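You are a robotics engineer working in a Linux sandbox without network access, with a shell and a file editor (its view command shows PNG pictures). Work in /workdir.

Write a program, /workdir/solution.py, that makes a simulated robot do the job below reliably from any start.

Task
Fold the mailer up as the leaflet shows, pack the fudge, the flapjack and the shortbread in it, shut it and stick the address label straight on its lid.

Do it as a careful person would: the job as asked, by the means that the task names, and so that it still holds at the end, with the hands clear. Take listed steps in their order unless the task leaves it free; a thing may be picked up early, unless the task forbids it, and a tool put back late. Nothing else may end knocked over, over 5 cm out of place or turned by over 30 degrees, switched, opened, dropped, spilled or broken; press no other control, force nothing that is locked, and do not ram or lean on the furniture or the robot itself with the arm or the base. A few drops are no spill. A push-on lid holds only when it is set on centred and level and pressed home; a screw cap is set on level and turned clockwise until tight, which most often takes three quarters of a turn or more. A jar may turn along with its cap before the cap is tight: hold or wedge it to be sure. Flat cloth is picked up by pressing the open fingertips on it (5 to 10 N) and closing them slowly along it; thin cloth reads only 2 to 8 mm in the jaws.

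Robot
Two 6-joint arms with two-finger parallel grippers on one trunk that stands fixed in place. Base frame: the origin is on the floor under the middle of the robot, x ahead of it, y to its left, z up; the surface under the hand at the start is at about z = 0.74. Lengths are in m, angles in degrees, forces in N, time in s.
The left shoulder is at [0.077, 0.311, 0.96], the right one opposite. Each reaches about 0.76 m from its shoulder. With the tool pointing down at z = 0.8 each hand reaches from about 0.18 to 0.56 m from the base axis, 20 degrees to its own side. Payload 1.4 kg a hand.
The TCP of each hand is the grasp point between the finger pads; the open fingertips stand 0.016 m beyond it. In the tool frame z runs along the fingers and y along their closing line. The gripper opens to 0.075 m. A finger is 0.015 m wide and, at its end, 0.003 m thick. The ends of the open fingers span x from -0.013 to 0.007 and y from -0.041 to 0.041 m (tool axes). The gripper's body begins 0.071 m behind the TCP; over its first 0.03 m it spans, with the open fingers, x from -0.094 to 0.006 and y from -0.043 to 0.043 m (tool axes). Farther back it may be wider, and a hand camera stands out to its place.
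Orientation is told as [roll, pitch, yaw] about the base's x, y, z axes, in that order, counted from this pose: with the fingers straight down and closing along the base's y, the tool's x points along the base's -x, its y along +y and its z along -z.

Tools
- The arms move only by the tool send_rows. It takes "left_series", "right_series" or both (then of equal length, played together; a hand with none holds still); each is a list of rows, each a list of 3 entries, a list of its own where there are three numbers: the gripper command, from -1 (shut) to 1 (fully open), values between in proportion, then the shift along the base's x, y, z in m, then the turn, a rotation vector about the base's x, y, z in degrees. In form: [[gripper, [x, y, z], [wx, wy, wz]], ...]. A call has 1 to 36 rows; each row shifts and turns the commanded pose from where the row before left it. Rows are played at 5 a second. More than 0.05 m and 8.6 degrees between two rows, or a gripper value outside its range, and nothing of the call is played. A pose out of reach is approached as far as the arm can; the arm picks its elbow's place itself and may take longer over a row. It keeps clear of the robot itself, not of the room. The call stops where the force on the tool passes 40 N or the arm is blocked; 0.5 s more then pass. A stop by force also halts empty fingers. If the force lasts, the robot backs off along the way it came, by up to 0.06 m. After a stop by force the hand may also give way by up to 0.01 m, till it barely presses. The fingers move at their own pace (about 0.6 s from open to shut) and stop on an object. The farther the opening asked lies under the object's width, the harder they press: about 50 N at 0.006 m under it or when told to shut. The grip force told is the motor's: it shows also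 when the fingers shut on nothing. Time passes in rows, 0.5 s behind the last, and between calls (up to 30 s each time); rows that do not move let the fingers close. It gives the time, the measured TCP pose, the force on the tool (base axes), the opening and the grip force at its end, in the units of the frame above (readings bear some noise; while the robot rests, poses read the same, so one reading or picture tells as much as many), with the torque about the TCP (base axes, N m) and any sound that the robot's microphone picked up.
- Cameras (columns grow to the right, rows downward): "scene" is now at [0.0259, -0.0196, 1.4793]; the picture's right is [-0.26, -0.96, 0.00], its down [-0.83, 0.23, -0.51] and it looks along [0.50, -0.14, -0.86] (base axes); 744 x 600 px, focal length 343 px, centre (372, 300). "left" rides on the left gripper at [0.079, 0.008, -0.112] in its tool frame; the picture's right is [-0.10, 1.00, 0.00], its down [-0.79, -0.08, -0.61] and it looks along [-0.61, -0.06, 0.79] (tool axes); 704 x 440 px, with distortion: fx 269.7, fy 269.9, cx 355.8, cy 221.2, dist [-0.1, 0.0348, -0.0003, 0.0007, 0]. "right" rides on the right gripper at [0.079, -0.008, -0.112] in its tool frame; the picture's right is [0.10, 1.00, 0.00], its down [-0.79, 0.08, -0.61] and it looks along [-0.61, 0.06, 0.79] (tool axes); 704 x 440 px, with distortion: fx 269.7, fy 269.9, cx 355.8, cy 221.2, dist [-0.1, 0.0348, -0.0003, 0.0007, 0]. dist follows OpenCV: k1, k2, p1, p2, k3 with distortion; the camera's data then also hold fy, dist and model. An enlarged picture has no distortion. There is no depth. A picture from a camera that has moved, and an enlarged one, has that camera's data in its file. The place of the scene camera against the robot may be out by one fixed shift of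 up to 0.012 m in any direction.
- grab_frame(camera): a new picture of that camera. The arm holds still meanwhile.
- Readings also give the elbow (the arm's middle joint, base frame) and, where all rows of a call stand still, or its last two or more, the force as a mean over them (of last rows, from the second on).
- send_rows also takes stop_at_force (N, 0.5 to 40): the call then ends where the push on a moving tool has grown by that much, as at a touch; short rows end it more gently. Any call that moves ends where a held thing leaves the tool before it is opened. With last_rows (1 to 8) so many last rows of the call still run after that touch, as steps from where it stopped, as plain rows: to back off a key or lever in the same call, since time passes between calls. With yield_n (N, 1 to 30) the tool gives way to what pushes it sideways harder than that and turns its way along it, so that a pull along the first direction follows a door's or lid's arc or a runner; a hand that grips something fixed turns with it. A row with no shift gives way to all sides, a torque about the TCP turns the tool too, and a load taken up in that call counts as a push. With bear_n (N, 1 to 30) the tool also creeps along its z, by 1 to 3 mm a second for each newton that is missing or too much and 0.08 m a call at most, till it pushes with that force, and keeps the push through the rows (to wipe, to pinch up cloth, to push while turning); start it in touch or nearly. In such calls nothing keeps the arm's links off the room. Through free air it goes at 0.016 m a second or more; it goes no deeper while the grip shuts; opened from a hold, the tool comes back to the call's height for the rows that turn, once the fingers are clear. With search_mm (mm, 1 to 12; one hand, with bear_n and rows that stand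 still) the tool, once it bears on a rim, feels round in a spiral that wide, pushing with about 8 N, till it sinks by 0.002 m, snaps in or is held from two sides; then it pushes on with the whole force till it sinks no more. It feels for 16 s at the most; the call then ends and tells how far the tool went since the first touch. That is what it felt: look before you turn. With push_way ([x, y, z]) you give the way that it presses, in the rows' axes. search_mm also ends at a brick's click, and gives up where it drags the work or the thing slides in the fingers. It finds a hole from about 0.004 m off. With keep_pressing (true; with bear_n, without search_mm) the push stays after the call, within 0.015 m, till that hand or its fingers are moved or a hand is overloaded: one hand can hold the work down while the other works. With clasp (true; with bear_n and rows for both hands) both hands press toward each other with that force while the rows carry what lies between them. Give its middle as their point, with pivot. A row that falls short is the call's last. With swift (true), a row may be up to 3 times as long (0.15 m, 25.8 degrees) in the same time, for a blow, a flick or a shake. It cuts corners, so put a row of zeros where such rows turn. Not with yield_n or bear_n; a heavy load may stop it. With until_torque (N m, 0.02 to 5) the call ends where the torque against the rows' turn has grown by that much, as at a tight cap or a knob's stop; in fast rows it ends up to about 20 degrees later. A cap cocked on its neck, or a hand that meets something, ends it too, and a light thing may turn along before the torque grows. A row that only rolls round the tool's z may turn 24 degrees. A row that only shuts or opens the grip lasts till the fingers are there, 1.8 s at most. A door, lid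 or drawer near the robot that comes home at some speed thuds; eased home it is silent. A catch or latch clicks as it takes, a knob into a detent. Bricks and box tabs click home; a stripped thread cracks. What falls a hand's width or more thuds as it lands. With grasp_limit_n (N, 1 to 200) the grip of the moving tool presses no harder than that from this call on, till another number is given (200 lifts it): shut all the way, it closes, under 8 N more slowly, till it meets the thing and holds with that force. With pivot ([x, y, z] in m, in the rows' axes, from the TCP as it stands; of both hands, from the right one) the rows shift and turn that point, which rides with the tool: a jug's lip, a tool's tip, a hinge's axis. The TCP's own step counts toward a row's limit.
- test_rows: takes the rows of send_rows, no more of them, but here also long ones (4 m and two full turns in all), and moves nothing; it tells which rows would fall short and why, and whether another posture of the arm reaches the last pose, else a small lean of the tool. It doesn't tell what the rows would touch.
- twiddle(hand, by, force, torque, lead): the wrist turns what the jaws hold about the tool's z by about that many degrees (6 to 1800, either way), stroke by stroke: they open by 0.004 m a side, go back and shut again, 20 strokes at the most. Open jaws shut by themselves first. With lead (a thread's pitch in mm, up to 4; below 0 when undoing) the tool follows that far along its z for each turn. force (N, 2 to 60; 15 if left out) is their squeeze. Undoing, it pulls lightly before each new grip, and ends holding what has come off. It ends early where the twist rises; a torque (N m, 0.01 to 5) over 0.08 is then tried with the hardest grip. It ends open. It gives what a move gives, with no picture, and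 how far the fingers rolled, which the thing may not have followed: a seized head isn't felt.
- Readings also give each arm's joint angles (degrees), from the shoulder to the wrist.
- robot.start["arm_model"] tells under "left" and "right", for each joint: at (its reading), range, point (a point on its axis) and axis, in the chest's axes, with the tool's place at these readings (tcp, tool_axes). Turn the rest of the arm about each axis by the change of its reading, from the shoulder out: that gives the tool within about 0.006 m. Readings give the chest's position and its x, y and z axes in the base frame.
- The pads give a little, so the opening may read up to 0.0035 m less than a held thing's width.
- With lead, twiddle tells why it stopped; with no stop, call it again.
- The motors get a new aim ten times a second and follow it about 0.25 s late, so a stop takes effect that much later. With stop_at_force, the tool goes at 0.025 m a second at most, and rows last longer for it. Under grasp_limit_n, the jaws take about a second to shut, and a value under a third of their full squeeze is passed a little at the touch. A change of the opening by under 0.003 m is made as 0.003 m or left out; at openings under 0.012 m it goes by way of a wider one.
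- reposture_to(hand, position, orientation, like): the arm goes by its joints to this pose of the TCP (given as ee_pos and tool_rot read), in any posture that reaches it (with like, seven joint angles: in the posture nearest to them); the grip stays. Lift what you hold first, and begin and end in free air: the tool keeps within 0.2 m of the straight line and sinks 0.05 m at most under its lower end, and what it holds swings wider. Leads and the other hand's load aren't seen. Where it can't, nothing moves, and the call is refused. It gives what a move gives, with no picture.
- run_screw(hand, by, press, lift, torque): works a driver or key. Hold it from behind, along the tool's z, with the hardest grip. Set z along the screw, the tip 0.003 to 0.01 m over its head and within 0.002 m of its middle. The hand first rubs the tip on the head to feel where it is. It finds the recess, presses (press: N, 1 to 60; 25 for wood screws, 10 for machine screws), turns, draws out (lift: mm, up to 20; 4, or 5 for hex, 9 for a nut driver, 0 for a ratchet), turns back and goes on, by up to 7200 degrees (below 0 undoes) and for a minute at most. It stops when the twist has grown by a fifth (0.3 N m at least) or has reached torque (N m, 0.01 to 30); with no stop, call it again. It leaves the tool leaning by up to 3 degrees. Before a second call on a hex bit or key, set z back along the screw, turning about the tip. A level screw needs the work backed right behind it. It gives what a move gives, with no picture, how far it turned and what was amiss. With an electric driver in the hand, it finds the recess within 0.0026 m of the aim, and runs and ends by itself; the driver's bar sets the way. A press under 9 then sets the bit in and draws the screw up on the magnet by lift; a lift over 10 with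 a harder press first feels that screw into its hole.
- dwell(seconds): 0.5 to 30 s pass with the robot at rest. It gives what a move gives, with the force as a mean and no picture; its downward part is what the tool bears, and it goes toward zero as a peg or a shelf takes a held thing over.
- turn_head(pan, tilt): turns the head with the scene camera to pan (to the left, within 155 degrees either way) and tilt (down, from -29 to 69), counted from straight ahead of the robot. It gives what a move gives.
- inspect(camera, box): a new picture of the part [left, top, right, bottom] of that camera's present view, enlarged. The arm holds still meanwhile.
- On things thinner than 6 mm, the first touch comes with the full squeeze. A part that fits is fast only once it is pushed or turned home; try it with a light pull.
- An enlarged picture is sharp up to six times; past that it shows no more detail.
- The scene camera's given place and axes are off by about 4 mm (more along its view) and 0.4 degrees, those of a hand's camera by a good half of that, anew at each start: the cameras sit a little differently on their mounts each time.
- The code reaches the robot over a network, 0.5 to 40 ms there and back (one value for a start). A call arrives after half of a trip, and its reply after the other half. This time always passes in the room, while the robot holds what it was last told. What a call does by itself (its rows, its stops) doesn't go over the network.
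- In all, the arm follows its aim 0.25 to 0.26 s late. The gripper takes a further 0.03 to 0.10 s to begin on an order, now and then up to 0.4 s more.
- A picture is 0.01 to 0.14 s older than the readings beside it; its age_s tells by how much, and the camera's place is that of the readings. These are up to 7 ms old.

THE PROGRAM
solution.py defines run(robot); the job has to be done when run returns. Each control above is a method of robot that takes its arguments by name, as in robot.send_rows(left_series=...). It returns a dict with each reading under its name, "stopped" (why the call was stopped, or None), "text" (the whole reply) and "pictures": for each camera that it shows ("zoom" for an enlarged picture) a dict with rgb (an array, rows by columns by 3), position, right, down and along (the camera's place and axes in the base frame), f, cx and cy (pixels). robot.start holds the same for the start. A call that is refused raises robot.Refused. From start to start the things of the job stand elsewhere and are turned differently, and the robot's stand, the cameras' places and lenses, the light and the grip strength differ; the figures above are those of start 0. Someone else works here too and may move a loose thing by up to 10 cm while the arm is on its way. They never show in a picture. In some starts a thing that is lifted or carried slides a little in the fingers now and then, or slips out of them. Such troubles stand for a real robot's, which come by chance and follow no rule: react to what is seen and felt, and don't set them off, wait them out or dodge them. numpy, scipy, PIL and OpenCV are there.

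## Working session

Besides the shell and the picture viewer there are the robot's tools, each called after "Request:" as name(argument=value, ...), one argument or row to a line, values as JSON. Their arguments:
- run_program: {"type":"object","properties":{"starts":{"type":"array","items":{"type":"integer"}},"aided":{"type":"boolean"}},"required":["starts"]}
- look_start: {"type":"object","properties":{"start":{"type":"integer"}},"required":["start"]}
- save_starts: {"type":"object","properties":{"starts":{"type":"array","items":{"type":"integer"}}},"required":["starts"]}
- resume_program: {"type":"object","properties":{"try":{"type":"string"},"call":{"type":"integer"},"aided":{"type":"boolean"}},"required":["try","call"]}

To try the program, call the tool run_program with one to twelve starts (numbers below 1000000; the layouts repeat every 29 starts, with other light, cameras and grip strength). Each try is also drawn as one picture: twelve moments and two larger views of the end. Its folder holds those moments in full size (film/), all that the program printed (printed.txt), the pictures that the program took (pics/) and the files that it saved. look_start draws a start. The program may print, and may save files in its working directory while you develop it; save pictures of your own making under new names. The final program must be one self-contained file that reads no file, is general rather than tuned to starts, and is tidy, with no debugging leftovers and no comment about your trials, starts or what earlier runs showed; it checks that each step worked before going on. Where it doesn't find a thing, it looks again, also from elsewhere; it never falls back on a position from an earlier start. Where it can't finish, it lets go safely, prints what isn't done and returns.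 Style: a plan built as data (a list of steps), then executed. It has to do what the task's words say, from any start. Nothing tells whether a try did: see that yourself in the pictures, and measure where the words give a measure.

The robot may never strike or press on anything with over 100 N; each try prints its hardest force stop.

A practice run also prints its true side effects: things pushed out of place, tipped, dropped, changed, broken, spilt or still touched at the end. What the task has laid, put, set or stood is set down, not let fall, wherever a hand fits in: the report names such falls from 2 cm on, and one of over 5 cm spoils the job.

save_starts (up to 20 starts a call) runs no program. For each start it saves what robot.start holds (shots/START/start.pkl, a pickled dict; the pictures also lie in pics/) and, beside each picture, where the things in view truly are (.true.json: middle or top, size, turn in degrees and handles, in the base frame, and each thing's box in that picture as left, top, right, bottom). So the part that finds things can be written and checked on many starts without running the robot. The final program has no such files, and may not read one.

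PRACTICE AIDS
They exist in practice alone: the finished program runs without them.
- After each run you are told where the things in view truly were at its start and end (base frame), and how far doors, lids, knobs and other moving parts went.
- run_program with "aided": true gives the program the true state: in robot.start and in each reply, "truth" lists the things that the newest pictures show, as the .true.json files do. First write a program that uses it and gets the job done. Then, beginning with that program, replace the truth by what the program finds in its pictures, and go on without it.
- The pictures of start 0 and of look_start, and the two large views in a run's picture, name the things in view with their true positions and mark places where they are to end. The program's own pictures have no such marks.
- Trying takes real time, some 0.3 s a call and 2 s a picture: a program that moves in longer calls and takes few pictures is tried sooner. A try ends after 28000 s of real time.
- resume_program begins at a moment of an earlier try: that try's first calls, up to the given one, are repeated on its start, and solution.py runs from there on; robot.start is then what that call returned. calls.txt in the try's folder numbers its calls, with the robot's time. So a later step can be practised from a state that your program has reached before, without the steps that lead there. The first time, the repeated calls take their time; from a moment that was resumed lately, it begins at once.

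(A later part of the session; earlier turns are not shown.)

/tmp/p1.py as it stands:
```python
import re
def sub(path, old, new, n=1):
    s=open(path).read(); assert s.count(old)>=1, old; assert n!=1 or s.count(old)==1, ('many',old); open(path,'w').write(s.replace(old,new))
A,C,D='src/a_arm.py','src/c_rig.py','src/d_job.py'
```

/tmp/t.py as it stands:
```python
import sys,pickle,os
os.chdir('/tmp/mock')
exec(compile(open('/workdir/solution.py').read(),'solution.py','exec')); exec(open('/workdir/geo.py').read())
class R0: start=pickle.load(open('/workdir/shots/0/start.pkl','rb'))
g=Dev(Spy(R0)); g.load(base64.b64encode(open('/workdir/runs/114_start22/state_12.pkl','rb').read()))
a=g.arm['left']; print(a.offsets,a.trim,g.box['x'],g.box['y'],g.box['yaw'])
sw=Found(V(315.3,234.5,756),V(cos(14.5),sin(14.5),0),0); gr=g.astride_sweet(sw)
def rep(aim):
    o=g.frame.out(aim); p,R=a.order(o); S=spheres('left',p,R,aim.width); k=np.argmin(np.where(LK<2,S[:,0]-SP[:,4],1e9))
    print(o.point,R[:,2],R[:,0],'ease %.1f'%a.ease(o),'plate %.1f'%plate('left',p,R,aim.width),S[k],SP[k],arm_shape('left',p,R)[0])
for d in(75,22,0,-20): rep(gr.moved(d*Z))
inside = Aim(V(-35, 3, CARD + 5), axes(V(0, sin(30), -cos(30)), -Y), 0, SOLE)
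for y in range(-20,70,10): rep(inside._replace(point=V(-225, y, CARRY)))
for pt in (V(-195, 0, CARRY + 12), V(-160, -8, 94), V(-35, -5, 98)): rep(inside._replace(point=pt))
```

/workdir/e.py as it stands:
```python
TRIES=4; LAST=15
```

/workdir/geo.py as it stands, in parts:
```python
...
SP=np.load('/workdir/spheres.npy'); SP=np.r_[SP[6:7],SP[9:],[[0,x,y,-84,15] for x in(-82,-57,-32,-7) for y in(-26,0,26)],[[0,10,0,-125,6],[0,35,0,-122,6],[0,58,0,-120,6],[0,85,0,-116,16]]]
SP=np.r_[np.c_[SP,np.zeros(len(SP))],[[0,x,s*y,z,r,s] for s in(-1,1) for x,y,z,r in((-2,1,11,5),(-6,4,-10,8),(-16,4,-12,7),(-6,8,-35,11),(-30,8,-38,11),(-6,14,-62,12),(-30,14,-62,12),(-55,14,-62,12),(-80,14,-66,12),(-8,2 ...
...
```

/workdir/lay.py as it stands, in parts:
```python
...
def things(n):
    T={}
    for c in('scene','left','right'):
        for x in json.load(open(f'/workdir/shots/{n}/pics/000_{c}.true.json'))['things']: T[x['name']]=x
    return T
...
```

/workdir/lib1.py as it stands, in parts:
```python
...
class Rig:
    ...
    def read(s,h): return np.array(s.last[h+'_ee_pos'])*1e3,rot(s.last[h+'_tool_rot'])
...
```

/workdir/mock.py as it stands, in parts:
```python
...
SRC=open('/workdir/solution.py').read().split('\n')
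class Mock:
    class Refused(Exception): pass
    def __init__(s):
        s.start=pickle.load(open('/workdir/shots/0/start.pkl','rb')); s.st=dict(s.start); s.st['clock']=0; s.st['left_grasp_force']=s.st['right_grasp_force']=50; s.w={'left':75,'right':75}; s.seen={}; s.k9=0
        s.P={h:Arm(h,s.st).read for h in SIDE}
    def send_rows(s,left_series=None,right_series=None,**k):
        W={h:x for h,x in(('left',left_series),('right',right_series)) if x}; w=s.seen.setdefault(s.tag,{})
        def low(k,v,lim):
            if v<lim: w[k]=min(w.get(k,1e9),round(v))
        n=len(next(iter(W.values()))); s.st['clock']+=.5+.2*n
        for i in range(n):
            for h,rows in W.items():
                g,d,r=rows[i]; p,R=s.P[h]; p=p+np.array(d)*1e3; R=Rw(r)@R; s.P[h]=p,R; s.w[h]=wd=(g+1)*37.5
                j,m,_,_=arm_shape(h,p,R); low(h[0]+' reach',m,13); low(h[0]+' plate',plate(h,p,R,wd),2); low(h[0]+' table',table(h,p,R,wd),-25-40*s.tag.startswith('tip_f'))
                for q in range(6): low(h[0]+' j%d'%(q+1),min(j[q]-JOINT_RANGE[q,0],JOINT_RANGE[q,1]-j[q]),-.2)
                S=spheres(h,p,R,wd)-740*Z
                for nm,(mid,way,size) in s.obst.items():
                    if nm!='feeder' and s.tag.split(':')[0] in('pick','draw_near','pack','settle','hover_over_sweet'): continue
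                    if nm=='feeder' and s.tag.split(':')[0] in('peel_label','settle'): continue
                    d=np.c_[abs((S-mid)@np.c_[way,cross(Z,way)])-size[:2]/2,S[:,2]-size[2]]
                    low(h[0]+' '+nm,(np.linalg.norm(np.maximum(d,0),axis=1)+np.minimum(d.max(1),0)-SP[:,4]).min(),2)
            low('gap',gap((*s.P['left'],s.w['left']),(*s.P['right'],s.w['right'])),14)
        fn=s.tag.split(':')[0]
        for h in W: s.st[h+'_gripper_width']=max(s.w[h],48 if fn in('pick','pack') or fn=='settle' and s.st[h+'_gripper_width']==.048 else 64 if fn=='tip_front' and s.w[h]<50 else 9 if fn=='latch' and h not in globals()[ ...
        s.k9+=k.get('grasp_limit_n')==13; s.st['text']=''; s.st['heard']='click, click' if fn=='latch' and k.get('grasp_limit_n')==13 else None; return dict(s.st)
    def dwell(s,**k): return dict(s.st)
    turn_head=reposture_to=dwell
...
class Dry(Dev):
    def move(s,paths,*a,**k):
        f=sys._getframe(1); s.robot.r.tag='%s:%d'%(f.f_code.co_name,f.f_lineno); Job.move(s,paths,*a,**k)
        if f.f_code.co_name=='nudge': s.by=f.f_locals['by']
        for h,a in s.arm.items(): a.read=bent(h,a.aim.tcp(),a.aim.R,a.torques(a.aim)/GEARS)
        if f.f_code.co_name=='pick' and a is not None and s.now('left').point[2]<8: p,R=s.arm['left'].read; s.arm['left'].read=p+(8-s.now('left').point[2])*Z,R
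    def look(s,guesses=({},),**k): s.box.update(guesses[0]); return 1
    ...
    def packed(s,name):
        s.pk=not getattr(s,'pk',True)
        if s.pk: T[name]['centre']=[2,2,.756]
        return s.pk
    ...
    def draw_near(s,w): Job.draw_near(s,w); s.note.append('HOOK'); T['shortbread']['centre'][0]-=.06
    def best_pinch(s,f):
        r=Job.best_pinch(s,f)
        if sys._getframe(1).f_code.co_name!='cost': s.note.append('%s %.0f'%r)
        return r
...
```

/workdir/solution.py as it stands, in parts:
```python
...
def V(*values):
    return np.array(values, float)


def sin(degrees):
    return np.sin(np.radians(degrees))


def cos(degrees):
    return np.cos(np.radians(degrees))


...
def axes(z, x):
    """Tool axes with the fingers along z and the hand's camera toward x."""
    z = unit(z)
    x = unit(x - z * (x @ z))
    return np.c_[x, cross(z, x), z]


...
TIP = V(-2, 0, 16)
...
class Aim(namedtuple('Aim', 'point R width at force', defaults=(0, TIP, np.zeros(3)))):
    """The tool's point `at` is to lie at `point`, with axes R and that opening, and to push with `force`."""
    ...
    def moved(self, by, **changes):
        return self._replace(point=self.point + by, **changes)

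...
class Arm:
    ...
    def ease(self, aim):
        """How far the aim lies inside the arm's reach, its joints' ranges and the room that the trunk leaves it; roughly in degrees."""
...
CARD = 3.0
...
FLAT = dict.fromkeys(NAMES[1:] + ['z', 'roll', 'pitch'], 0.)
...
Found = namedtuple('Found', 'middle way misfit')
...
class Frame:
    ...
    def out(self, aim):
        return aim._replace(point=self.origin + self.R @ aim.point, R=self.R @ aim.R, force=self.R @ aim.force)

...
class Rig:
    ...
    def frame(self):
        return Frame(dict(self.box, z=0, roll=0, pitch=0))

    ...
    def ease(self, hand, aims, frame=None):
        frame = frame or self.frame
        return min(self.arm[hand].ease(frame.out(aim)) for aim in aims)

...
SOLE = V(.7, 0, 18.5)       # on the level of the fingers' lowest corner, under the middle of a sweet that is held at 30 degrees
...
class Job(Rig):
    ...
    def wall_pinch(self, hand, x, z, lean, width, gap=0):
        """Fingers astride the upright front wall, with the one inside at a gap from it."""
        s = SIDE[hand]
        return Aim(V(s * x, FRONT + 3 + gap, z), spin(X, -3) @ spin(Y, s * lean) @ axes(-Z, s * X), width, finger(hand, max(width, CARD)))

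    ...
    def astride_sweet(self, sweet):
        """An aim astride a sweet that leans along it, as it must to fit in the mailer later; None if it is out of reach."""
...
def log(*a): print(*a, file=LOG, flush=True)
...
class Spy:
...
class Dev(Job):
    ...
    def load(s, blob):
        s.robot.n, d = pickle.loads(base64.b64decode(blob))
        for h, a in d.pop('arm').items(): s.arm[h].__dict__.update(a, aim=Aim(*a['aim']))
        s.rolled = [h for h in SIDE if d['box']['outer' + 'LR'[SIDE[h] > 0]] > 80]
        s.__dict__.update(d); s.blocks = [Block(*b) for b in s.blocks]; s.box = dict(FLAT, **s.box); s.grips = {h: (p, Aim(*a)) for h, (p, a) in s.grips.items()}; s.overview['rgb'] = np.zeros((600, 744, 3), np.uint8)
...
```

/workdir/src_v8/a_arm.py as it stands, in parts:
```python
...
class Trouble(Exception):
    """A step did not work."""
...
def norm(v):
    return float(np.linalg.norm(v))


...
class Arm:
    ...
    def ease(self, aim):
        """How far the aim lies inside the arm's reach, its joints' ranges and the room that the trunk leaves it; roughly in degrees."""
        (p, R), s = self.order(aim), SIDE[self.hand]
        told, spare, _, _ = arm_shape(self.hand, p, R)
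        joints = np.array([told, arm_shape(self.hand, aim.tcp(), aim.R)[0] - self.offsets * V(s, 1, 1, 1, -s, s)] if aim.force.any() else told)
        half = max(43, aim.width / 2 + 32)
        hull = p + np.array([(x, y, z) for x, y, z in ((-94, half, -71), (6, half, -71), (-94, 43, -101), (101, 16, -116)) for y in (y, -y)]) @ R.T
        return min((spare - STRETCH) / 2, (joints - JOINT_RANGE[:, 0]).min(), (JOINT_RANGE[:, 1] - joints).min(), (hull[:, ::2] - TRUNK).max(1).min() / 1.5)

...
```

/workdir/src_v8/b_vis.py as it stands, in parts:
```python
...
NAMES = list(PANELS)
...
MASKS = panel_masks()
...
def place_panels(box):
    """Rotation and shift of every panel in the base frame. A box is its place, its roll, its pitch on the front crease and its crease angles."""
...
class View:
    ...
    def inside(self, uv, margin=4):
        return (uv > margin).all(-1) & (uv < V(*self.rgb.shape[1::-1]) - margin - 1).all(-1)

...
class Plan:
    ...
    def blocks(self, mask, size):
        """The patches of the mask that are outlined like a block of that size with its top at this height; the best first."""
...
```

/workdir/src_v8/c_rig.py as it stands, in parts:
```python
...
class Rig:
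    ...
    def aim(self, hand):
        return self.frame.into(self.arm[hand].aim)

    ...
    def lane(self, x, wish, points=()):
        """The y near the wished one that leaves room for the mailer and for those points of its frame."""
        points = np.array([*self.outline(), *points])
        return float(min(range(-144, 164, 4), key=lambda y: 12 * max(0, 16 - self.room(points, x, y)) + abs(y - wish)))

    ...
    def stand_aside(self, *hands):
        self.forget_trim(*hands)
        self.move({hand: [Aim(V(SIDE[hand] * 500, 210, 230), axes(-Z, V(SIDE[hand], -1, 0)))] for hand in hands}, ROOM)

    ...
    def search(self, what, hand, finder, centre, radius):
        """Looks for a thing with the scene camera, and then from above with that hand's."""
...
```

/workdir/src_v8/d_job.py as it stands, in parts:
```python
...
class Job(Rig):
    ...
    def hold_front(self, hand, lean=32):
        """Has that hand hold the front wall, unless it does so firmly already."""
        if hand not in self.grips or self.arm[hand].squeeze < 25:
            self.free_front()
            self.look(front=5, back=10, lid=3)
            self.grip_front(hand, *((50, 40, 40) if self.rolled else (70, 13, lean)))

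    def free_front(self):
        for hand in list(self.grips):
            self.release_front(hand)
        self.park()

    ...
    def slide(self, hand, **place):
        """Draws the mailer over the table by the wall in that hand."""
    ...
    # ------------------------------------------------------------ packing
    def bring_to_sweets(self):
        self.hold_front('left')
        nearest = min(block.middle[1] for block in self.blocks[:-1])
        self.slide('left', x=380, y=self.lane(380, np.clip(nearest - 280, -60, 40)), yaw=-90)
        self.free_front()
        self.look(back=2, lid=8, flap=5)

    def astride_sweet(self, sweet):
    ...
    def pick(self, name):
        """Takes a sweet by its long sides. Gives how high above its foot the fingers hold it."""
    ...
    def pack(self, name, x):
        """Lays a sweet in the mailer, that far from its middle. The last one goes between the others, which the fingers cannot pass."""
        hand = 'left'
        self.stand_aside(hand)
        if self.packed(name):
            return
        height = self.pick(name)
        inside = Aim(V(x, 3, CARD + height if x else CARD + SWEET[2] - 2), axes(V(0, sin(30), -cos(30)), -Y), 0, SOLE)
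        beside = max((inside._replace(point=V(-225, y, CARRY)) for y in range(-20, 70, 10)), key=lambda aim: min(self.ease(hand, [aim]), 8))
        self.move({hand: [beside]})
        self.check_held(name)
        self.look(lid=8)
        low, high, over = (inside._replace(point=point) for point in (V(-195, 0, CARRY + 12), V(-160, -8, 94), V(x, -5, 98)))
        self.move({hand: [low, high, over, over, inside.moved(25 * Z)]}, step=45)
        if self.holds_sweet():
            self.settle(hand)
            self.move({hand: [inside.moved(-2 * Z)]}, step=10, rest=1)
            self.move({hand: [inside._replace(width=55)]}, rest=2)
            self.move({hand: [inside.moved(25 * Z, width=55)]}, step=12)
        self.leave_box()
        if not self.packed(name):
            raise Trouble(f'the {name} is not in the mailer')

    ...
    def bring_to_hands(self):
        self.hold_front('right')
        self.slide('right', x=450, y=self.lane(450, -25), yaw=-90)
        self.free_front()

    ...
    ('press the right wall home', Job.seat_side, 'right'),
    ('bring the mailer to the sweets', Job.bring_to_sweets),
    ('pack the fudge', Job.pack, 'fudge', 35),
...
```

```bash
cd /workdir; sed -i 's/^class R0: start/class R0: Refused=None; start/' /tmp/t.py; python3 /tmp/t.py
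```

```text
[ 1.4  0.1  0.3  0.3 -1.   2.6] [ 0.3  0.5 -0.1 -0.4 -0.3  0.3] 349.5801902834861 26.74306222862634 -75.3874893147661
[315.3 234.5 831. ] [ 0.5  0.2 -0.9] [-0.8 -0.2 -0.5] ease 17.3 plate 28.3 [184.3 186.  904.1] [   0.   85.    0. -116.   16.    0.] [ 24.8  -6.4 144.1  19.3 111.6  35.3]
[315.3 234.5 778. ] [ 0.5  0.2 -0.9] [-0.8 -0.2 -0.5] ease 1.8 plate 4.4 [184.4 186.  850.8] [   0.   85.    0. -116.   16.    0.] [ 24.8   4.3 150.1   2.6 111.6  35.3]
[315.3 234.5 756. ] [ 0.5  0.2 -0.9] [-0.8 -0.2 -0.5] ease 1.8 plate 4.4 [184.4 186.  828.6] [   0.   85.    0. -116.   16.    0.] [ 24.8  10.  151.7  -4.8 111.6  35.3]
[315.3 234.5 736. ] [ 0.5  0.2 -0.9] [-0.8 -0.2 -0.5] ease 1.8 plate 4.4 [184.4 186.  808.4] [   0.   85.    0. -116.   16.    0.] [ 24.8  15.8 152.6 -11.5 111.6  35.3]
[273.5 239.4 782. ] [ 0.5  0.1 -0.9] [-0.8 -0.2 -0.5] ease -14.6 plate -29.3 [141.5 196.4 855.7] [   0.   85.    0. -116.   16.    0.] [ 25.6  -8.1 160.5   2.8 109.1  37.5]
[283.1 241.9 782. ] [ 0.5  0.1 -0.9] [-0.8 -0.2 -0.5] ease -14.6 plate -28.7 [151.3 198.9 855.6] [   0.   85.    0. -116.   16.    0.] [ 23.7  -6.2 159.    1.7 108.3  35.6]
[292.8 244.5 782. ] [ 0.5  0.1 -0.9] [-0.8 -0.2 -0.5] ease -13.7 plate -19.0 [161.  201.3 855.6] [   0.   85.    0. -116.   16.    0.] [ 21.9  -4.3 157.5   0.9 107.6  33.9]
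[302.5 247.  782. ] [ 0.5  0.1 -0.9] [-0.8 -0.2 -0.5] ease -7.2 plate -9.3 [170.7 203.8 855.5] [   0.   85.    0. -116.   16.    0.] [ 20.2  -2.4 155.9   0.1 106.9  32.4]
[312.2 249.5 782. ] [ 0.5  0.1 -0.9] [-0.8 -0.2 -0.5] ease -0.7 plate 0.5 [180.5 206.2 855.5] [   0.   85.    0. -116.   16.    0.] [ 18.7  -0.5 154.2  -0.4 106.2  31. ]
[321.8 252.  782. ] [ 0.5  0.1 -0.9] [-0.8 -0.2 -0.5] ease 5.8 plate 10.2 [190.2 208.6 855.5] [   0.   85.    0. -116.   16.    0.] [ 17.3   1.3 152.5  -0.8 105.6  29.7]
[331.5 254.6 782. ] [ 0.5  0.1 -0.9] [-0.8 -0.2 -0.5] ease 12.2 plate 19.9 [199.9 211.1 855.4] [   0.   85.    0. -116.   16.    0.] [ 16.    3.  150.7  -1.1 105.   28.5]
[341.2 257.1 782. ] [ 0.5  0.1 -0.9] [-0.8 -0.2 -0.5] ease 18.7 plate 29.6 [209.6 213.5 855.4] [   0.   85.    0. -116.   16.    0.] [ 14.9   4.8 148.8  -1.2 104.5  27.4]
[350.9 259.6 782. ] [ 0.5  0.1 -0.9] [-0.8 -0.2 -0.5] ease 25.2 plate 39.3 [219.3 215.9 855.4] [   0.   85.    0. -116.   16.    0.] [ 13.7   6.5 146.9  -1.3 104.   26.4]
[300.4 215.4 794. ] [ 0.5  0.1 -0.9] [-0.8 -0.2 -0.5] ease -6.7 plate -9.7 [167.9 171.7 867.5] [   0.   85.    0. -116.   16.    0.] [ 28.5  -2.7 151.7   7.  110.3  40.3]
[301.5 179.5 834. ] [ 0.5  0.1 -0.9] [-0.8 -0.2 -0.5] ease 20.0 plate 24.6 [168.2 135.4 907.6] [   0.   85.    0. -116.   16.    0.] [ 36.2  -5.1 141.8  22.2 113.2  48. ]
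[335.9  59.3 838. ] [ 0.5  0.1 -0.9] [-0.8 -0.2 -0.5] ease 22.2 plate 43.4 [199.9  13.8 911. ] [   0.   85.    0. -116.   16.    0.] [ 49.6  17.6 114.5  32.5 117.2  62. ]
```

Request:
save_starts(
  starts=[20,21,22,23,24,25,26,27,28],
)

```text
shots/20: start.pkl, pics/000_scene.true.json, pics/000_right.true.json, pics/000_left.true.json
shots/21: start.pkl, pics/000_scene.true.json, pics/000_right.true.json, pics/000_left.true.json
shots/22: start.pkl, pics/000_scene.true.json, pics/000_right.true.json, pics/000_left.true.json
shots/23: start.pkl, pics/000_scene.true.json, pics/000_right.true.json, pics/000_left.true.json
shots/24: start.pkl, pics/000_scene.true.json, pics/000_right.true.json, pics/000_left.true.json
shots/25: start.pkl, pics/000_scene.true.json, pics/000_right.true.json, pics/000_left.true.json
shots/26: start.pkl, pics/000_scene.true.json, pics/000_right.true.json, pics/000_left.true.json
shots/27: start.pkl, pics/000_scene.true.json, pics/000_right.true.json, pics/000_left.true.json
shots/28: start.pkl, pics/000_scene.true.json, pics/000_right.true.json, pics/000_left.true.json
```

```bash
cd /workdir; cat lay.py; grep -a -h -i "someone\|moved" runs/1[01]*/log.txt | head
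```

```text
import json,numpy as np
def things(n):
    T={}
    for c in('scene','left','right'):
        for x in json.load(open(f'/workdir/shots/{n}/pics/000_{c}.true.json'))['things']: T[x['name']]=x
    return T
def rectp(c,yaw,sx,sy):
    a=np.radians(yaw); e=np.array([[np.cos(a),np.sin(a)],[-np.sin(a),np.cos(a)]]); u=np.linspace(-.5,.5,41)
    P=np.array([(x*sx,y*sy) for x in u for y in u]); return np.array(c)+P@e
def obst(n):
    T=things(n); f=T['flapjack']; l=T['address label']; a=np.radians(l['yaw'])
    return rectp(np.array(f['centre'][:2])*1e3,f['yaw'],120,260),rectp(np.array(l['centre'][:2])*1e3+38*np.array([-np.sin(a),np.cos(a)]),l['yaw'],120,118),T
if __name__=='__main__':
  for n in range(20):
    B,F,T=obst(n); o=[]
    for x0 in(345,368):
        b=B[abs(B[:,0]-x0)<66]; f=F[abs(F[:,0]-x0)<66]
        o.append((round(f[:,1].max()+245) if len(f) else None,round(b[:,1].min()-245) if len(b) else None))
    print(n,[int(v*1e3) for v in T['mailer']['centre'][:2]],T['mailer']['yaw'],o,'feeder ymax %d xmin %d, board ymin %d'%(F[:,1].max(),F[:,0].min(),B[:,1].min()))
```

```bash
cd /workdir; python3 - <<'EOF'
import re
s=open('mock.py').read()
s=s.replace("""            low('gap',""","""                G=globals().get('g')
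                if G and G.box and len(G.rolled)==2 and s.tag.split(':')[0] in('pick','pack','hover_over_sweet','draw_near','turn_away','stand_aside','leave_box','park','peel_label','spread','search'):
                    Rs,ts=place_panels(G.box); M=np.einsum('nij,nj->ni',Rs[PK],PP)+ts[PK]-740*Z; big=(SP[:,3]<-30)|(LK>0)
                    d=np.linalg.norm(S[big,None]-M[None],axis=-1)-SP[big,4:5]; i1,i2=np.unravel_index(d.argmin(),d.shape); low(h[0]+' '+NAMES[PK[i2]],d.min(),8)
            low('gap',""")
s=s.replace("class Mock:","PK,PY,PX=np.nonzero(MASKS[:,::8,::8]); PP=np.c_[PX*8-350,PY*8-350,0*PX]\nclass Mock:")
s=s.replace("    def best_pinch(s,f):","""    def pick(s,name):
        r=Job.pick(s,name); R=s.arm['left'].aim.R
        if R[1,0]<0: s.note.append('CAM-'+name[:3])
        return r
    def best_pinch(s,f):""")
open('mock.py','w').write(s)
EOF
cat > mall <<'EOF'
#!/bin/bash
cd /workdir; OMP_NUM_THREADS=1 python3 mock.py $(seq 0 14) >/tmp/m1 2>&1 & OMP_NUM_THREADS=1 python3 mock.py $(seq 15 28) >/tmp/m2 2>&1; wait; cat /tmp/m1 /tmp/m2 | sed -E 's/ [0-9]+s .*(08 y)/ \1/' | cut -c1-${1:-330}
EOF
echo "TRIES=4" > e.py; ./mk; time ./mall
```

```text
0 08 y0; 11 y-32
     pack:1407 l innerL=6
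1 08 y28; 11 y12
     pack:1407 l innerL=6
2 08 y0; 11 y-60
     pack:1407 l innerL=6
3 08 y16; 11 y32; CAM-fud; CAM-fla; CAM-sho
     hover_over_sweet:1351 l wingL=6 | pick:1364 l wingL=2 | pick:1366 l wingL=6 | pick:1375 l wingL=1 | pack:1407 l innerL=6
4 08 y0; 11 y4; HOOK; HOOK
     pack:1407 l innerL=6
5 08 y0; 11 y-60
     set_back:1157 l sweets=-5 | pack:1407 l innerL=6
6 08 y56; 11 y8
     set_back:1157 l sweets=-1 | pack:1407 l innerL=6
7 08 y-12; 11 y-60
     set_back:1157 l sweets=-11 l board=0 | pack:1407 l innerL=6
8 08 y32; 11 y32; CAM-fud
     pack:1407 l innerL=6
9 08 y0; 11 y8
     pack:1407 l innerL=6
10 08 y76; 11 y40
     pack:1407 l innerL=6
11 08 y-0; 11 y-28
     set_back:1157 l sweets=1 | pack:1407 l innerL=6
12 08 y12; 11 y12
     pack:1407 l innerL=6
13 08 y16; 11 y-4
     pack:1407 l innerL=6
14 08 y0; 11 y-56
     set_back:1157 l sweets=-3 | pack:1407 l innerL=6
15 08 y0; 11 y-60
     set_back:1157 l sweets=-2 | pack:1407 l innerL=6
16 08 y160; 11 y40; CAM-fud; CAM-fla
     slide:1095 r feeder=-6 | release_front:1070 r feeder=-6 | pack:1407 l innerL=6 | lift_lid:1541 r feeder=1
17 08 y68; 11 y40; CAM-fud; CAM-fla; CAM-sho
     pack:1407 l innerL=6
18 08 y0; 11 y16
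     pack:1407 l innerL=6
19 08 y-0; 11 y-44
     set_back:1157 l sweets=2 | pack:1407 l innerL=6
20 08 y0; 11 y40; CAM-fud; CAM-fla; HOOK; CAM-sho
     pack:1407 l innerL=6
21 08 y0; 11 y40; CAM-fud; CAM-fla; CAM-sho
     hover_over_sweet:1351 l wingL=6 | pack:1399 l wingL=3 | pack:1407 l innerL=6
22 08 y0; 11 y24; CAM-fud
     pack:1399 l wingL=-7 | pack:1407 l innerL=6
23 08 y12; 11 y-36
     set_back:1157 l sweets=-5 | pack:1407 l innerL=6
24 08 y52; 11 y40; CAM-fud; CAM-fla
     pack:1407 l innerL=6
25 08 y0; 11 y-20
     pack:1407 l innerL=6
26 08 y88; 11 y40; CAM-fud; CAM-fla; CAM-sho
     pack:1407 l innerL=6
27 08 y20; 11 y8
     pack:1407 l innerL=6
28 08 y-0; 11 y-48
     set_back:1157 l sweets=-5 | pack:1407 l innerL=6
real	1m44.039s
user	3m9.568s
sys	0m9.982s
```

```bash
cd /workdir; cat > /tmp/t2.py <<'EOF'
import glob,re,numpy as np
n=0
for f in sorted(glob.glob('/workdir/runs/*/log.txt')):
    last={}; L=open(f,errors='ignore').read().split('\n'); step=-1; hand=False; trouble=False
    if not any('saved 15' in l for l in L): continue
    n+=1
    for l in L:
        if '== saved' in l: step=int(l.split()[2]) if l.split()[2].isdigit() else step
        if 'draw_near' in l or 'turn_away' in l or '!!' in l: trouble=l.split()[2] if '!!' not in l else 'trouble'
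        m=re.match(r'\s*find_sweet (\w+) \(array\(\[([^\]]*)\]\), (-?\d+)',l)
        if m:
            p=np.array([float(x) for x in m[2].split(',')][:2]+[float(m[3])]); k=m[1]
            if k in last and np.linalg.norm((p-last[k])[:2])>18: print(f.split('/')[3],step,k,last[k],p,(p-last[k]).round(),trouble); trouble=False
            last[k]=p
print(n)
EOF
python3 /tmp/t2.py; cat > /tmp/t3.py <<'EOF'
import sys,pickle,os
os.chdir('/tmp/mock')
exec(compile(open('/workdir/solution.py').read(),'solution.py','exec')); exec(open('/workdir/geo.py').read())
class R0: Refused=None; start=pickle.load(open('/workdir/shots/0/start.pkl','rb'))
g=Dev(Spy(R0)); g.box=dict(FLAT,x=380,y=-55,yaw=-90)
for yaw in(45,60,70,80,90,100,110,120,135,160,179):
    print(yaw,end=': ')
    for x in(240,300,370,440,510,580):
        s=''
        for y in range(150,451,30):
            a=g.astride_sweet(Found(V(x,y,756),V(cos(yaw),sin(yaw),0),0)); s+='.' if not a else '+' if g.frame.out(a).R[1,0]>0 else '-'
        print(s,end=' ')
    print()
for y in(0,-30,-45,-60,-75,-90):
    g.box['y']=y; i=Aim(V(35,3,8),axes(V(0,sin(30),-cos(30)),-Y),0,SOLE)
    print(y,['%.0f'%g.ease('left',[a]) for a in(i,i._replace(point=V(35,-5,98)),i._replace(point=V(35,-12,105)),Aim(V(0, 13, CARD + 3), axes(V(0, sin(38), -cos(38)), -Y), 0, TIP + 7 * X).moved(V(0,-20,100)),g.wall_pinch('left',50,40,40,30,5).moved(90*Z),g.wall_pinch('left',50,40,40,30,5))])
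EOF
python3 /tmp/t3.py
```

```text
075_start1 11 fudge [397.  298.1 106. ] [390.  317.6 102. ] [-7. 20. -4.] trouble
082_start2 14 shortbread [597.4 186.4  85. ] [532.6 195.6  84. ] [-65.   9.  -1.] draw_near:1279
082_start4 14 shortbread [670.5 319.  102. ] [598.7 307.4 102. ] [-72. -12.   0.] draw_near:1279
093_start4 14 shortbread [670.3 318.7 102. ] [601.9 303.3 102. ] [-68. -15.   0.] draw_near:1324
104_start30 11 fudge [396.5 298.3 106. ] [386.6 316.4 102. ] [-10.  18.  -4.] False
104_start31 14 shortbread [597.3 185.4  84. ] [529.3 194.7  84. ] [-68.   9.   0.] draw_near:1326
104_start33 14 shortbread [669.9 318.9 102. ] [599.9 308.9 102. ] [-70. -10.   0.] draw_near:1326
47
45: ++......... ----------- ----------- ----------- ----------- ----------- 
60: ++++....... +++-------- ++--------- ++--------- ++--------- ----------- 
70: +++++------ ++++------- ++++------- ++++------- +++++------ .---------- 
80: +++++------ ++++++----- ++++++----- +++++++---- +++++++---- ++++------- 
90: ++++++----- +++++++---- ++++++++--- +++++++++-- ++++++++++- +++++++---- 
100: ++++++----- +++++++++-- ++++++++++- +++++++++++ +++++++++++ +++++++++-- 
110: +++++++---- +++++++++++ +++++++++++ +++++++++++ +++++++++++ ++++++++++. 
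120: .......---- +++++++++++ +++++++++++ +++++++++++ +++++++++++ +++++++++++ 
135: .........-- +++++++++++ +++++++++++ +++++++++++ +++++++++++ +++++++++++ 
160: ........... ........... +++++++++++ +++++++++++ +++++++++++ +++++++++++ 
179: ........... ........... +++++++++++ +++++++++++ +++++++++++ +++++++++++ 
0 ['43', '38', '33', '35', '52', '43']
-30 ['43', '38', '33', '35', '55', '47']
-45 ['39', '32', '32', '35', '55', '49']
-60 ['32', '26', '26', '35', '56', '51']
-75 ['26', '19', '20', '35', '57', '53']
-90 ['19', '13', '14', '35', '58', '56']
```

```bash
cd /workdir; cat > /tmp/t2.py <<'EOF'
import glob,re,numpy as np,sys
sys.path.insert(0,'/workdir')
from lay import things
n=0
for f in sorted(glob.glob('/workdir/runs/*/log.txt')):
    m=re.search(r'start(\d+)',f)
    if not m: continue
    T=things(int(m[1])%29); seen=set(); t=open(f,errors='ignore').read()
    if 'saved 00' not in t: continue
    n+=1
    for l in t.split('saved 00')[0].split('\n'):
        m=re.match(r'\s*find_(sweet|label) (\w*) \(array\(\[([^\]]*)\]\), (-?\d+)',l)
        if m:
            k=m[2] or 'address label'; p=np.array([float(x) for x in m[3].split(',')][:2]); d=p-np.array(T[k]['centre'][:2])*1e3
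            if np.linalg.norm(d)>27 and k not in seen: print(f.split('/')[3],k,d.round(),m[4],T[k]['yaw']); seen.add(k)
print(n)
EOF
python3 /tmp/t2.py; ls -d runs/026*; grep -a -i -m3 "flapjack" runs/026*/printed.txt runs/026*/log.txt | cut -c1-300; ls runs/026*
```

```text
079_start5 address label [27. 10.] 1 -90.0
089_start5 address label [27.  9.] 2 -90.0
092_start5 address label [27. 10.] 2 -90.0
88
runs/026_start11
calls.txt
film
film.png
log.txt
pics
printed.txt
solution.py
state_back.pkl
state_seesaw.pkl
```

View /workdir/runs/026_start11/film.png

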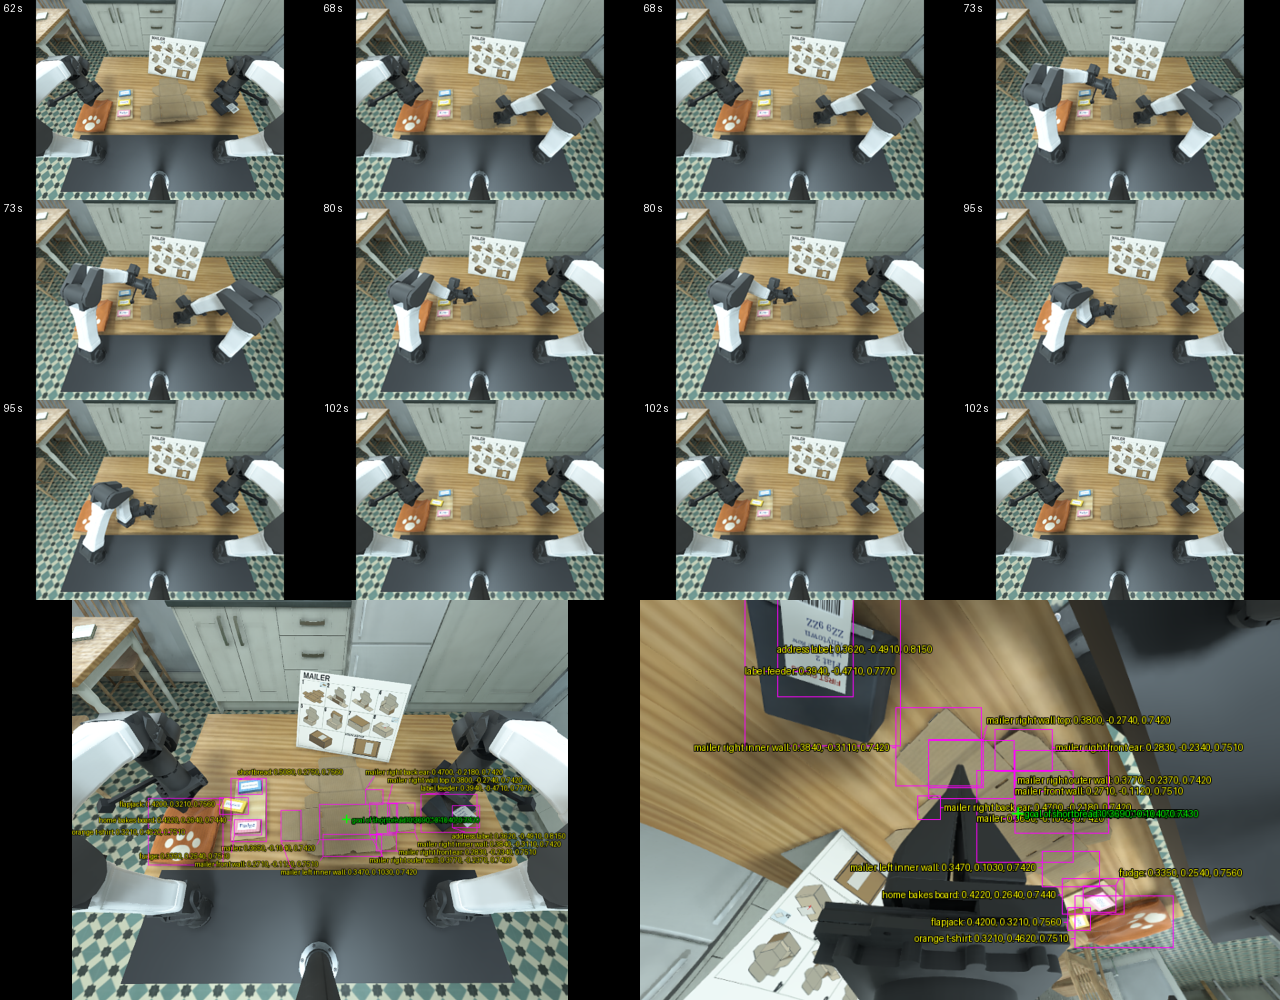

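```bash
cd /workdir; cat > /tmp/q1.py <<'EOF'
exec(open('/tmp/p1.py').read())
sub(A,"(101, 16, -116)","(107, 16, -118)")
sub(D, """    def bring_to_sweets(self):
        self.hold_front('left')
        nearest = min(block.middle[1] for block in self.blocks[:-1])
        self.slide('left', x=380, y=self.lane(380, np.clip(nearest - 280, -60, 40)), yaw=-90)
        self.free_front()
        self.look(back=2, lid=8, flap=5)
""", """    def bring_to_packing(self):
        \"\"\"Draws the mailer to where the left hand reaches into it, and where the lid's wing leaves that hand room at the sweets.\"\"\"
        self.hold_front('left')
        self.slide('left', x=380, y=self.lane(380, -50), yaw=-90)
        self.free_front()
        self.look(back=2, lid=8, flap=5)
""")
sub(D,"('bring the mailer to the sweets', Job.bring_to_sweets)","('set the mailer ready for packing', Job.bring_to_packing)")
sub(D, """        if self.packed(name):
            return
        height = self.pick(name)
""", """        if self.packed(name):
            return
        if norm(V(self.box['x'] - 380, self.box['y'] - self.lane(380, -50))) > 30 or abs(self.box['yaw'] + 90) > 12:
            self.bring_to_packing()
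            self.stand_aside(hand)
        height = self.pick(name)
""")
sub(D, """        self.move({hand: [low, high, over, over, inside.moved(25 * Z)]}, step=45)
""", """        if self.ease(hand, [low, over, inside]) < 0:
            raise Trouble('the mailer has been moved out of reach')
        self.move({hand: [low, high, over, over, inside.moved(25 * Z)]}, step=45)
""")
EOF
python3 /tmp/q1.py; ./mk; sed -i "s/l innerL/l innerL/; s/d.min(),8)/d.min(),5.5)/" mock.py; ./mall | grep -v "^ *set_back[^|]*$"
```

```text
0 08 y0; 11 y-52
1 08 y28; 11 y-52
2 08 y0; 11 y-52
3 08 y16; 11 y-52; CAM-fud; CAM-fla; CAM-sho
4 08 y0; 11 y-52; HOOK; HOOK
5 08 y0; 11 y-52
6 08 y56; 11 y-52
7 08 y-12; 11 y-52
8 08 y32; 11 y-52; CAM-fud
9 08 y0; 11 y-52
10 08 y76; 11 y-52
     grip_front:1057 r feeder=0
11 08 y-0; 11 y-52
12 08 y12; 11 y-52
13 08 y16; 11 y-52
14 08 y0; 11 y-52
15 08 y0; 11 y-52
16 08 y160; 11 y-52; CAM-fud; CAM-fla
     grip_front:1057 r feeder=-6 | grip_front:1062 r feeder=-6 | slide:1095 r feeder=-6 | release_front:1070 r feeder=-6 | lift_lid:1546 r feeder=1
17 08 y68; 11 y-52; CAM-fud; CAM-fla; CAM-sho
18 08 y0; 11 y-52
19 08 y-0; 11 y-52
20 08 y0; 11 y-52; CAM-fud; CAM-fla; HOOK; CAM-sho
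21 08 y0; 11 y-52; CAM-fud; CAM-fla; CAM-sho
22 08 y0; 11 y-52; CAM-fud
23 08 y12; 11 y-52
24 08 y52; 11 y-52; CAM-fud; CAM-fla
25 08 y0; 11 y-52
26 08 y88; 11 y-52; CAM-fud; CAM-fla; CAM-sho
     grip_front:1057 r feeder=2
27 08 y20; 11 y-52
28 08 y-0; 11 y-52
```

```bash
cd /workdir; cat > /tmp/q1.py <<'EOF'
exec(open('/tmp/p1.py').read())
sub(D, """        self.hold_front('right')
        self.slide('right', x=450,""", """        self.hold_front('left')
        self.slide('left', x=450,""")
EOF
python3 /tmp/q1.py; ./mk; ./mall | grep -B1 "^  " | grep -v "^--"
```

```text
5 08 y0; 11 y-52
     set_back:1157 l sweets=-5
6 08 y56; 11 y-52
     set_back:1157 l sweets=-1
7 08 y-12; 11 y-52
     set_back:1157 l sweets=-11 l board=0
11 08 y-0; 11 y-52
     set_back:1157 l sweets=1
14 08 y0; 11 y-52
     set_back:1157 l sweets=-3
15 08 y0; 11 y-52
     set_back:1157 l sweets=-2
16 08 y160; 11 y-52; CAM-fud; CAM-fla
     lift_lid:1546 r feeder=1
19 08 y-0; 11 y-52
     set_back:1157 l sweets=2
23 08 y12; 11 y-52
     set_back:1157 l sweets=-5
28 08 y-0; 11 y-52
     set_back:1157 l sweets=-5
```

```bash
cd /workdir; cat sm
```

```text
#!/usr/bin/env python3
"""sm [RUN..]: one line for each step of these runs (default: the newest)"""
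import sys,glob,re,os
ds=sorted(glob.glob('/workdir/runs/*'))
ds=[d for d in ds if any(os.path.basename(d).startswith(a) for a in sys.argv[1:])] or ds[-1:]
for d in ds:
    print('#',os.path.basename(d))
    for l in open(d+'/log.txt'):
        if re.match(r'==|!!|GAVE|EXC',l) or 'STOP' in l or 'out of reach' in l or 'thud' in l:
            l=re.sub(r'(fear[LR]|bear[LR]|outer[LR]|top[LR]|inner[LR]|wing[LR]|front|back)=(8[6-9]|9[0-4]) ?','',l.strip()); l=re.sub(r'back~\d*|saved |at call |\[0\.8\d*, 0\.8\d*\]','',l)
            k=re.match(r'== (\d+)',l)
            if k and int(k.group(1))<18: l=re.sub(r'LAB\([^)]*\) ?','',l)
            if k and int(k.group(1)) not in(13,14,18): l=re.sub(r'(fud|fla|sho)\([^)]*\) ?','',l) if int(k.group(1)) not in (10,11,12) else l
            print(' ',l[:230])
```

Request:
run_program(
  starts=[22,252,253,254,255,256,257,258,259,260,235,248],
  aided=true,
)

```text
start 22: the program ran to its end; ended at 682 s after 401 calls; force stops 0; side effects: none; picture: runs/116_start22/film.png
truly, at the start (base frame, m): mailer middle [0.45, -0.088, 0.741], turned -109.0 degrees; fudge middle [0.563, 0.306, 0.756], turned 78.0 degrees; mailer inside top [0.454, -0.09, 0.743], turned -109.0 degrees; flapjack middle [0.478, 0.319, 0.756], turned 81.0 degrees; shortbread middle [0.392, 0.333, 0.756], turned 84.0 degrees; address label middle [0.444, -0.428, 0.815], turned -79.0 degrees; orange t-shirt middle [0.421, 0.511, 0.751], its own corners (two of the hem, then the upper outer ends) [[0.54, 0.535, 0.753], [0.538, 0.47, 0.749], [0.452, 0.441, 0.749], [0.453, 0.584, 0.751]], the middle of its top edge [0.546, 0.514, 0.748], 27% lying open; label feeder middle [0.482, -0.421, 0.777], turned -79.0 degrees; mailer right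 inner wall middle [0.38, -0.285, 0.741], turned to 0.0 degrees (shut 90.0, open 0.0); home bakes board middle [0.478, 0.319, 0.744], turned 81.0 degrees; mailer right wall top middle [0.393, -0.25, 0.741], turned to 0.0 degrees (shut 90.0, open 0.0); mailer right outer wall middle [0.405, -0.214, 0.741], turned to 0.0 degrees (shut 90.0, open 0.0); mailer right front ear middle [0.32, -0.172, 0.741], turned to -0.0 degrees (shut 90.0, open 0.0); mailer right back ear middle [0.498, -0.236, 0.741], turned to 0.0 degrees (shut 90.0, open 0.0)
truly, at the end (base frame, m): mailer middle [0.444, -0.031, 0.741], turned -91.0 degrees; mailer inside top [0.448, -0.031, 0.743], turned -91.0 degrees; shortbread middle [0.45, -0.033, 0.751], turned 178.0 degrees; address label middle [0.446, -0.053, 0.81], turned -91.0 degrees; label feeder middle [0.482, -0.421, 0.777], turned -79.0 degrees; home bakes board middle [0.478, 0.319, 0.744], turned 81.0 degrees; orange t-shirt middle [0.421, 0.511, 0.751], its own corners (two of the hem, then the upper outer ends) [[0.54, 0.535, 0.753], [0.538, 0.47, 0.749], [0.452, 0.441, 0.749], [0.453, 0.584, 0.751]], the middle of its top edge [0.546, 0.514, 0.748], 27% lying open; mailer right wall top middle [0.443, -0.126, 0.811], turned to 86.6 degrees (shut 90.0, open 0.0); mailer right front ear middle [0.408, -0.125, 0.775], turned to 89.5 degrees (shut 90.0, open 0.0); mailer right outer wall middle [0.443, -0.129, 0.776], turned to 89.7 degrees (shut 90.0, open 0.0); mailer right inner wall middle [0.443, -0.123, 0.777], turned to 93.8 degrees (shut 90.0, open 0.0); mailer right lid wing middle [0.444, -0.119, 0.782], turned to 88.1 degrees (shut 90.0, open 0.0); mailer left wall top middle [0.446, 0.064, 0.81], turned to 92.6 degrees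 (shut 90.0, open 0.0); mailer left front ear middle [0.412, 0.065, 0.775], turned to 89.5 degrees (shut 90.0, open 0.0); mailer left outer wall middle [0.446, 0.068, 0.776], turned to 89.6 degrees (shut 90.0, open 0.0); mailer left inner wall middle [0.446, 0.061, 0.776], turned to 86.8 degrees (shut 90.0, open 0.0)
truly, parts that move: mailer right inner wall turns from 90 (shut) to 0 (open) degrees: 0 at the start, -0.2 to 109.5 on the way, 93.8 at the end; mailer right wall top turns from 90 (shut) to 0 (open) degrees: 0 at the start, -0.2 to 99.2 on the way, 86.6 at the end; mailer right outer wall turns from 90 (shut) to 0 (open) degrees: 0 at the start, -1.9 to 90.3 on the way, 89.7 at the end; mailer right front ear turns from 90 (shut) to 0 (open) degrees: -0 at the start, -0 to 143.8 on the way, 89.5 at the end; mailer right back ear turns from 90 (shut) to 0 (open) degrees: 0 at the start, -23 to 165.2 on the way, 89.6 at the end; mailer front wall turns from 90 (shut) to 0 (open) degrees: 0 at the start, -35.7 to 91.5 on the way, 89.3 at the end; mailer left front ear turns from 90 (shut) to 0 (open) degrees: -0 at the start, -0 to 136.2 on the way, 89.5 at the end; mailer left outer wall turns from 90 (shut) to 0 (open) degrees: 0 at the start, -1.7 to 90.3 on the way, 89.6 at the end
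Trying to pack the flapjack: the fingers have not got past the flapjack.
The label lies 0.0 degrees off straight.

start 252: the program ran to its end; ended at 697 s after 408 calls; force stops 0; side effects: none; picture: runs/116_start252/film.png
truly, at the start (base frame, m): mailer middle [0.454, -0.004, 0.741], turned -116.0 degrees; fudge middle [0.443, 0.372, 0.756], turned -98.0 degrees; mailer inside top [0.458, -0.005, 0.743], turned -116.0 degrees; flapjack middle [0.529, 0.365, 0.756], turned -95.0 degrees; shortbread middle [0.616, 0.358, 0.756], turned -92.0 degrees; address label middle [0.484, -0.347, 0.815], turned -64.0 degrees; label feeder middle [0.518, -0.33, 0.777], turned -64.0 degrees; orange t-shirt middle [0.42, 0.561, 0.751], its own corners (two of the hem, then the upper outer ends) [[0.54, 0.585, 0.753], [0.538, 0.52, 0.749], [0.452, 0.491, 0.749], [0.453, 0.634, 0.751]], the middle of its top edge [0.545, 0.564, 0.748], 27% lying open; mailer right inner wall middle [0.363, -0.191, 0.741], turned to 0.0 degrees (shut 90.0, open 0.0); mailer right wall top middle [0.379, -0.157, 0.741], turned to 0.0 degrees (shut 90.0, open 0.0); mailer right outer wall middle [0.396, -0.123, 0.741], turned to 0.0 degrees (shut 90.0, open 0.0); mailer right back ear middle [0.485, -0.155, 0.741], turned to 0.0 degrees (shut 90.0, open 0.0); home bakes board middle [0.529, 0.365, 0.744], turned -95.0 degrees; mailer right front ear middle [0.315, -0.072, 0.741], turned to -0.0 degrees (shut 90.0, open 0.0); mailer right lid wing middle [0.576, -0.189, 0.741], turned to 0.0 degrees (shut 90.0, open 0.0)
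truly, at the end (base frame, m): mailer middle [0.441, -0.037, 0.741], turned -90.0 degrees; shortbread middle [0.44, -0.034, 0.751], turned 179.0 degrees; address label middle [0.441, -0.06, 0.81], turned -89.0 degrees; label feeder middle [0.518, -0.33, 0.777], turned -64.0 degrees; mailer right wall top middle [0.441, -0.133, 0.811], turned to 84.9 degrees (shut 90.0, open 0.0); mailer right front ear middle [0.407, -0.133, 0.775], turned to 89.6 degrees (shut 90.0, open 0.0); home bakes board middle [0.529, 0.365, 0.744], turned -95.0 degrees; orange t-shirt middle [0.42, 0.561, 0.751], its own corners (two of the hem, then the upper outer ends) [[0.54, 0.585, 0.753], [0.538, 0.52, 0.749], [0.452, 0.491, 0.749], [0.453, 0.634, 0.751]], the middle of its top edge [0.545, 0.564, 0.748], 27% lying open; mailer right outer wall middle [0.441, -0.136, 0.776], turned to 89.7 degrees (shut 90.0, open 0.0); mailer right inner wall middle [0.441, -0.129, 0.777], turned to 95.5 degrees (shut 90.0, open 0.0); mailer right lid wing middle [0.442, -0.125, 0.782], turned to 88.1 degrees (shut 90.0, open 0.0); mailer left wall top middle [0.441, 0.058, 0.811], turned to 86.7 degrees (shut 90.0, open 0.0); mailer left front ear middle [0.407, 0.058, 0.775], turned to 89.5 degrees (shut 90.0, open 0.0); mailer left outer wall middle [0.441, 0.061, 0.776], turned to 89.6 degrees (shut 90.0, open 0.0); mailer front wall middle [0.379, -0.037, 0.776], turned to 89.3 degrees (shut 90.0, open 0.0); mailer left inner wall middle [0.441, 0.054, 0.777], turned to 93.6 degrees (shut 90.0, open 0.0)
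truly, parts that move: mailer right inner wall turns from 90 (shut) to 0 (open) degrees: 0 at the start, -0.1 to 111.1 on the way, 95.5 at the end; mailer right wall top turns from 90 (shut) to 0 (open) degrees: 0 at the start, -0.1 to 99.2 on the way, 84.9 at the end; mailer right outer wall turns from 90 (shut) to 0 (open) degrees: 0 at the start, -1.9 to 90.4 on the way, 89.7 at the end; mailer right back ear turns from 90 (shut) to 0 (open) degrees: 0 at the start, -23.3 to 163.9 on the way, 89.6 at the end; mailer right front ear turns from 90 (shut) to 0 (open) degrees: -0 at the start, -0.1 to 142.8 on the way, 89.6 at the end; mailer right lid wing turns from 90 (shut) to 0 (open) degrees: 0 at the start, -0.7 to 94.2 on the way, 88.1 at the end; mailer left front ear turns from 90 (shut) to 0 (open) degrees: -0 at the start, -0 to 136.9 on the way, 89.5 at the end; mailer left inner wall turns from 90 (shut) to 0 (open) degrees: 0 at the start, 0 to 111 on the way, 93.6 at the end
Trying to pack the shortbread: the arm was stopped: out of reach.
The label lies 2.2 degrees off straight.

start 253: the program ran to its end; ended at 690 s after 404 calls; force stops 0; side effects: none; picture: runs/116_start253/film.png
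truly, at the start (base frame, m): mailer middle [0.385, 0.051, 0.741], turned -112.0 degrees; fudge middle [0.38, 0.371, 0.756], turned -103.0 degrees; mailer inside top [0.389, 0.05, 0.743], turned -112.0 degrees; flapjack middle [0.466, 0.356, 0.756], turned -100.0 degrees; shortbread middle [0.551, 0.34, 0.756], turned -97.0 degrees; address label middle [0.445, -0.359, 0.815], turned -101.0 degrees; mailer right front ear middle [0.252, -0.027, 0.741], turned to -0.0 degrees (shut 90.0, open 0.0); mailer right outer wall middle [0.336, -0.072, 0.741], turned to 0.0 degrees (shut 90.0, open 0.0); mailer right wall top middle [0.322, -0.107, 0.741], turned to 0.0 degrees (shut 90.0, open 0.0); mailer right inner wall middle [0.308, -0.142, 0.741], turned to 0.0 degrees (shut 90.0, open 0.0); mailer left front ear middle [0.342, 0.2, 0.741], turned to -0.0 degrees (shut 90.0, open 0.0); mailer front wall middle [0.296, 0.087, 0.741], turned to 0.0 degrees (shut 90.0, open 0.0); mailer left outer wall middle [0.434, 0.175, 0.741], turned to 0.0 degrees (shut 90.0, open 0.0); mailer left wall top middle [0.448, 0.21, 0.741], turned to 0.0 degrees (shut 90.0, open 0.0); mailer right back ear middle [0.428, -0.097, 0.741], turned to 0.0 degrees (shut 90.0, open 0.0); mailer left inner wall middle [0.462, 0.245, 0.741], turned to 0.0 degrees (shut 90.0, open 0.0)
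truly, at the end (base frame, m): mailer middle [0.457, -0.04, 0.741], turned -91.0 degrees; shortbread middle [0.457, -0.036, 0.751], turned 179.0 degrees; address label middle [0.464, -0.06, 0.81], turned -91.0 degrees; home bakes board middle [0.466, 0.357, 0.744], turned -100.0 degrees; label feeder middle [0.482, -0.366, 0.777], turned -101.0 degrees; orange t-shirt middle [0.37, 0.561, 0.751], its own corners (two of the hem, then the upper outer ends) [[0.49, 0.585, 0.753], [0.488, 0.52, 0.749], [0.402, 0.491, 0.749], [0.403, 0.634, 0.751]], the middle of its top edge [0.495, 0.564, 0.748], 27% lying open; mailer right wall top middle [0.455, -0.135, 0.811], turned to 83.0 degrees (shut 90.0, open 0.0); mailer right front ear middle [0.42, -0.134, 0.775], turned to 89.6 degrees (shut 90.0, open 0.0); mailer right outer wall middle [0.455, -0.138, 0.776], turned to 89.7 degrees (shut 90.0, open 0.0); mailer right inner wall middle [0.455, -0.132, 0.777], turned to 97.4 degrees (shut 90.0, open 0.0); mailer right lid wing middle [0.456, -0.128, 0.782], turned to 88.1 degrees (shut 90.0, open 0.0); mailer left wall top middle [0.458, 0.055, 0.811], turned to 83.7 degrees (shut 90.0, open 0.0); mailer left front ear middle [0.424, 0.056, 0.775], turned to 89.5 degrees (shut 90.0, open 0.0); mailer left outer wall middle [0.459, 0.058, 0.776], turned to 89.6 degrees (shut 90.0, open 0.0); mailer left inner wall middle [0.458, 0.051, 0.777], turned to 95.8 degrees (shut 90.0, open 0.0); mailer left lid wing middle [0.459, 0.047, 0.782], turned to 89.0 degrees (shut 90.0, open 0.0)
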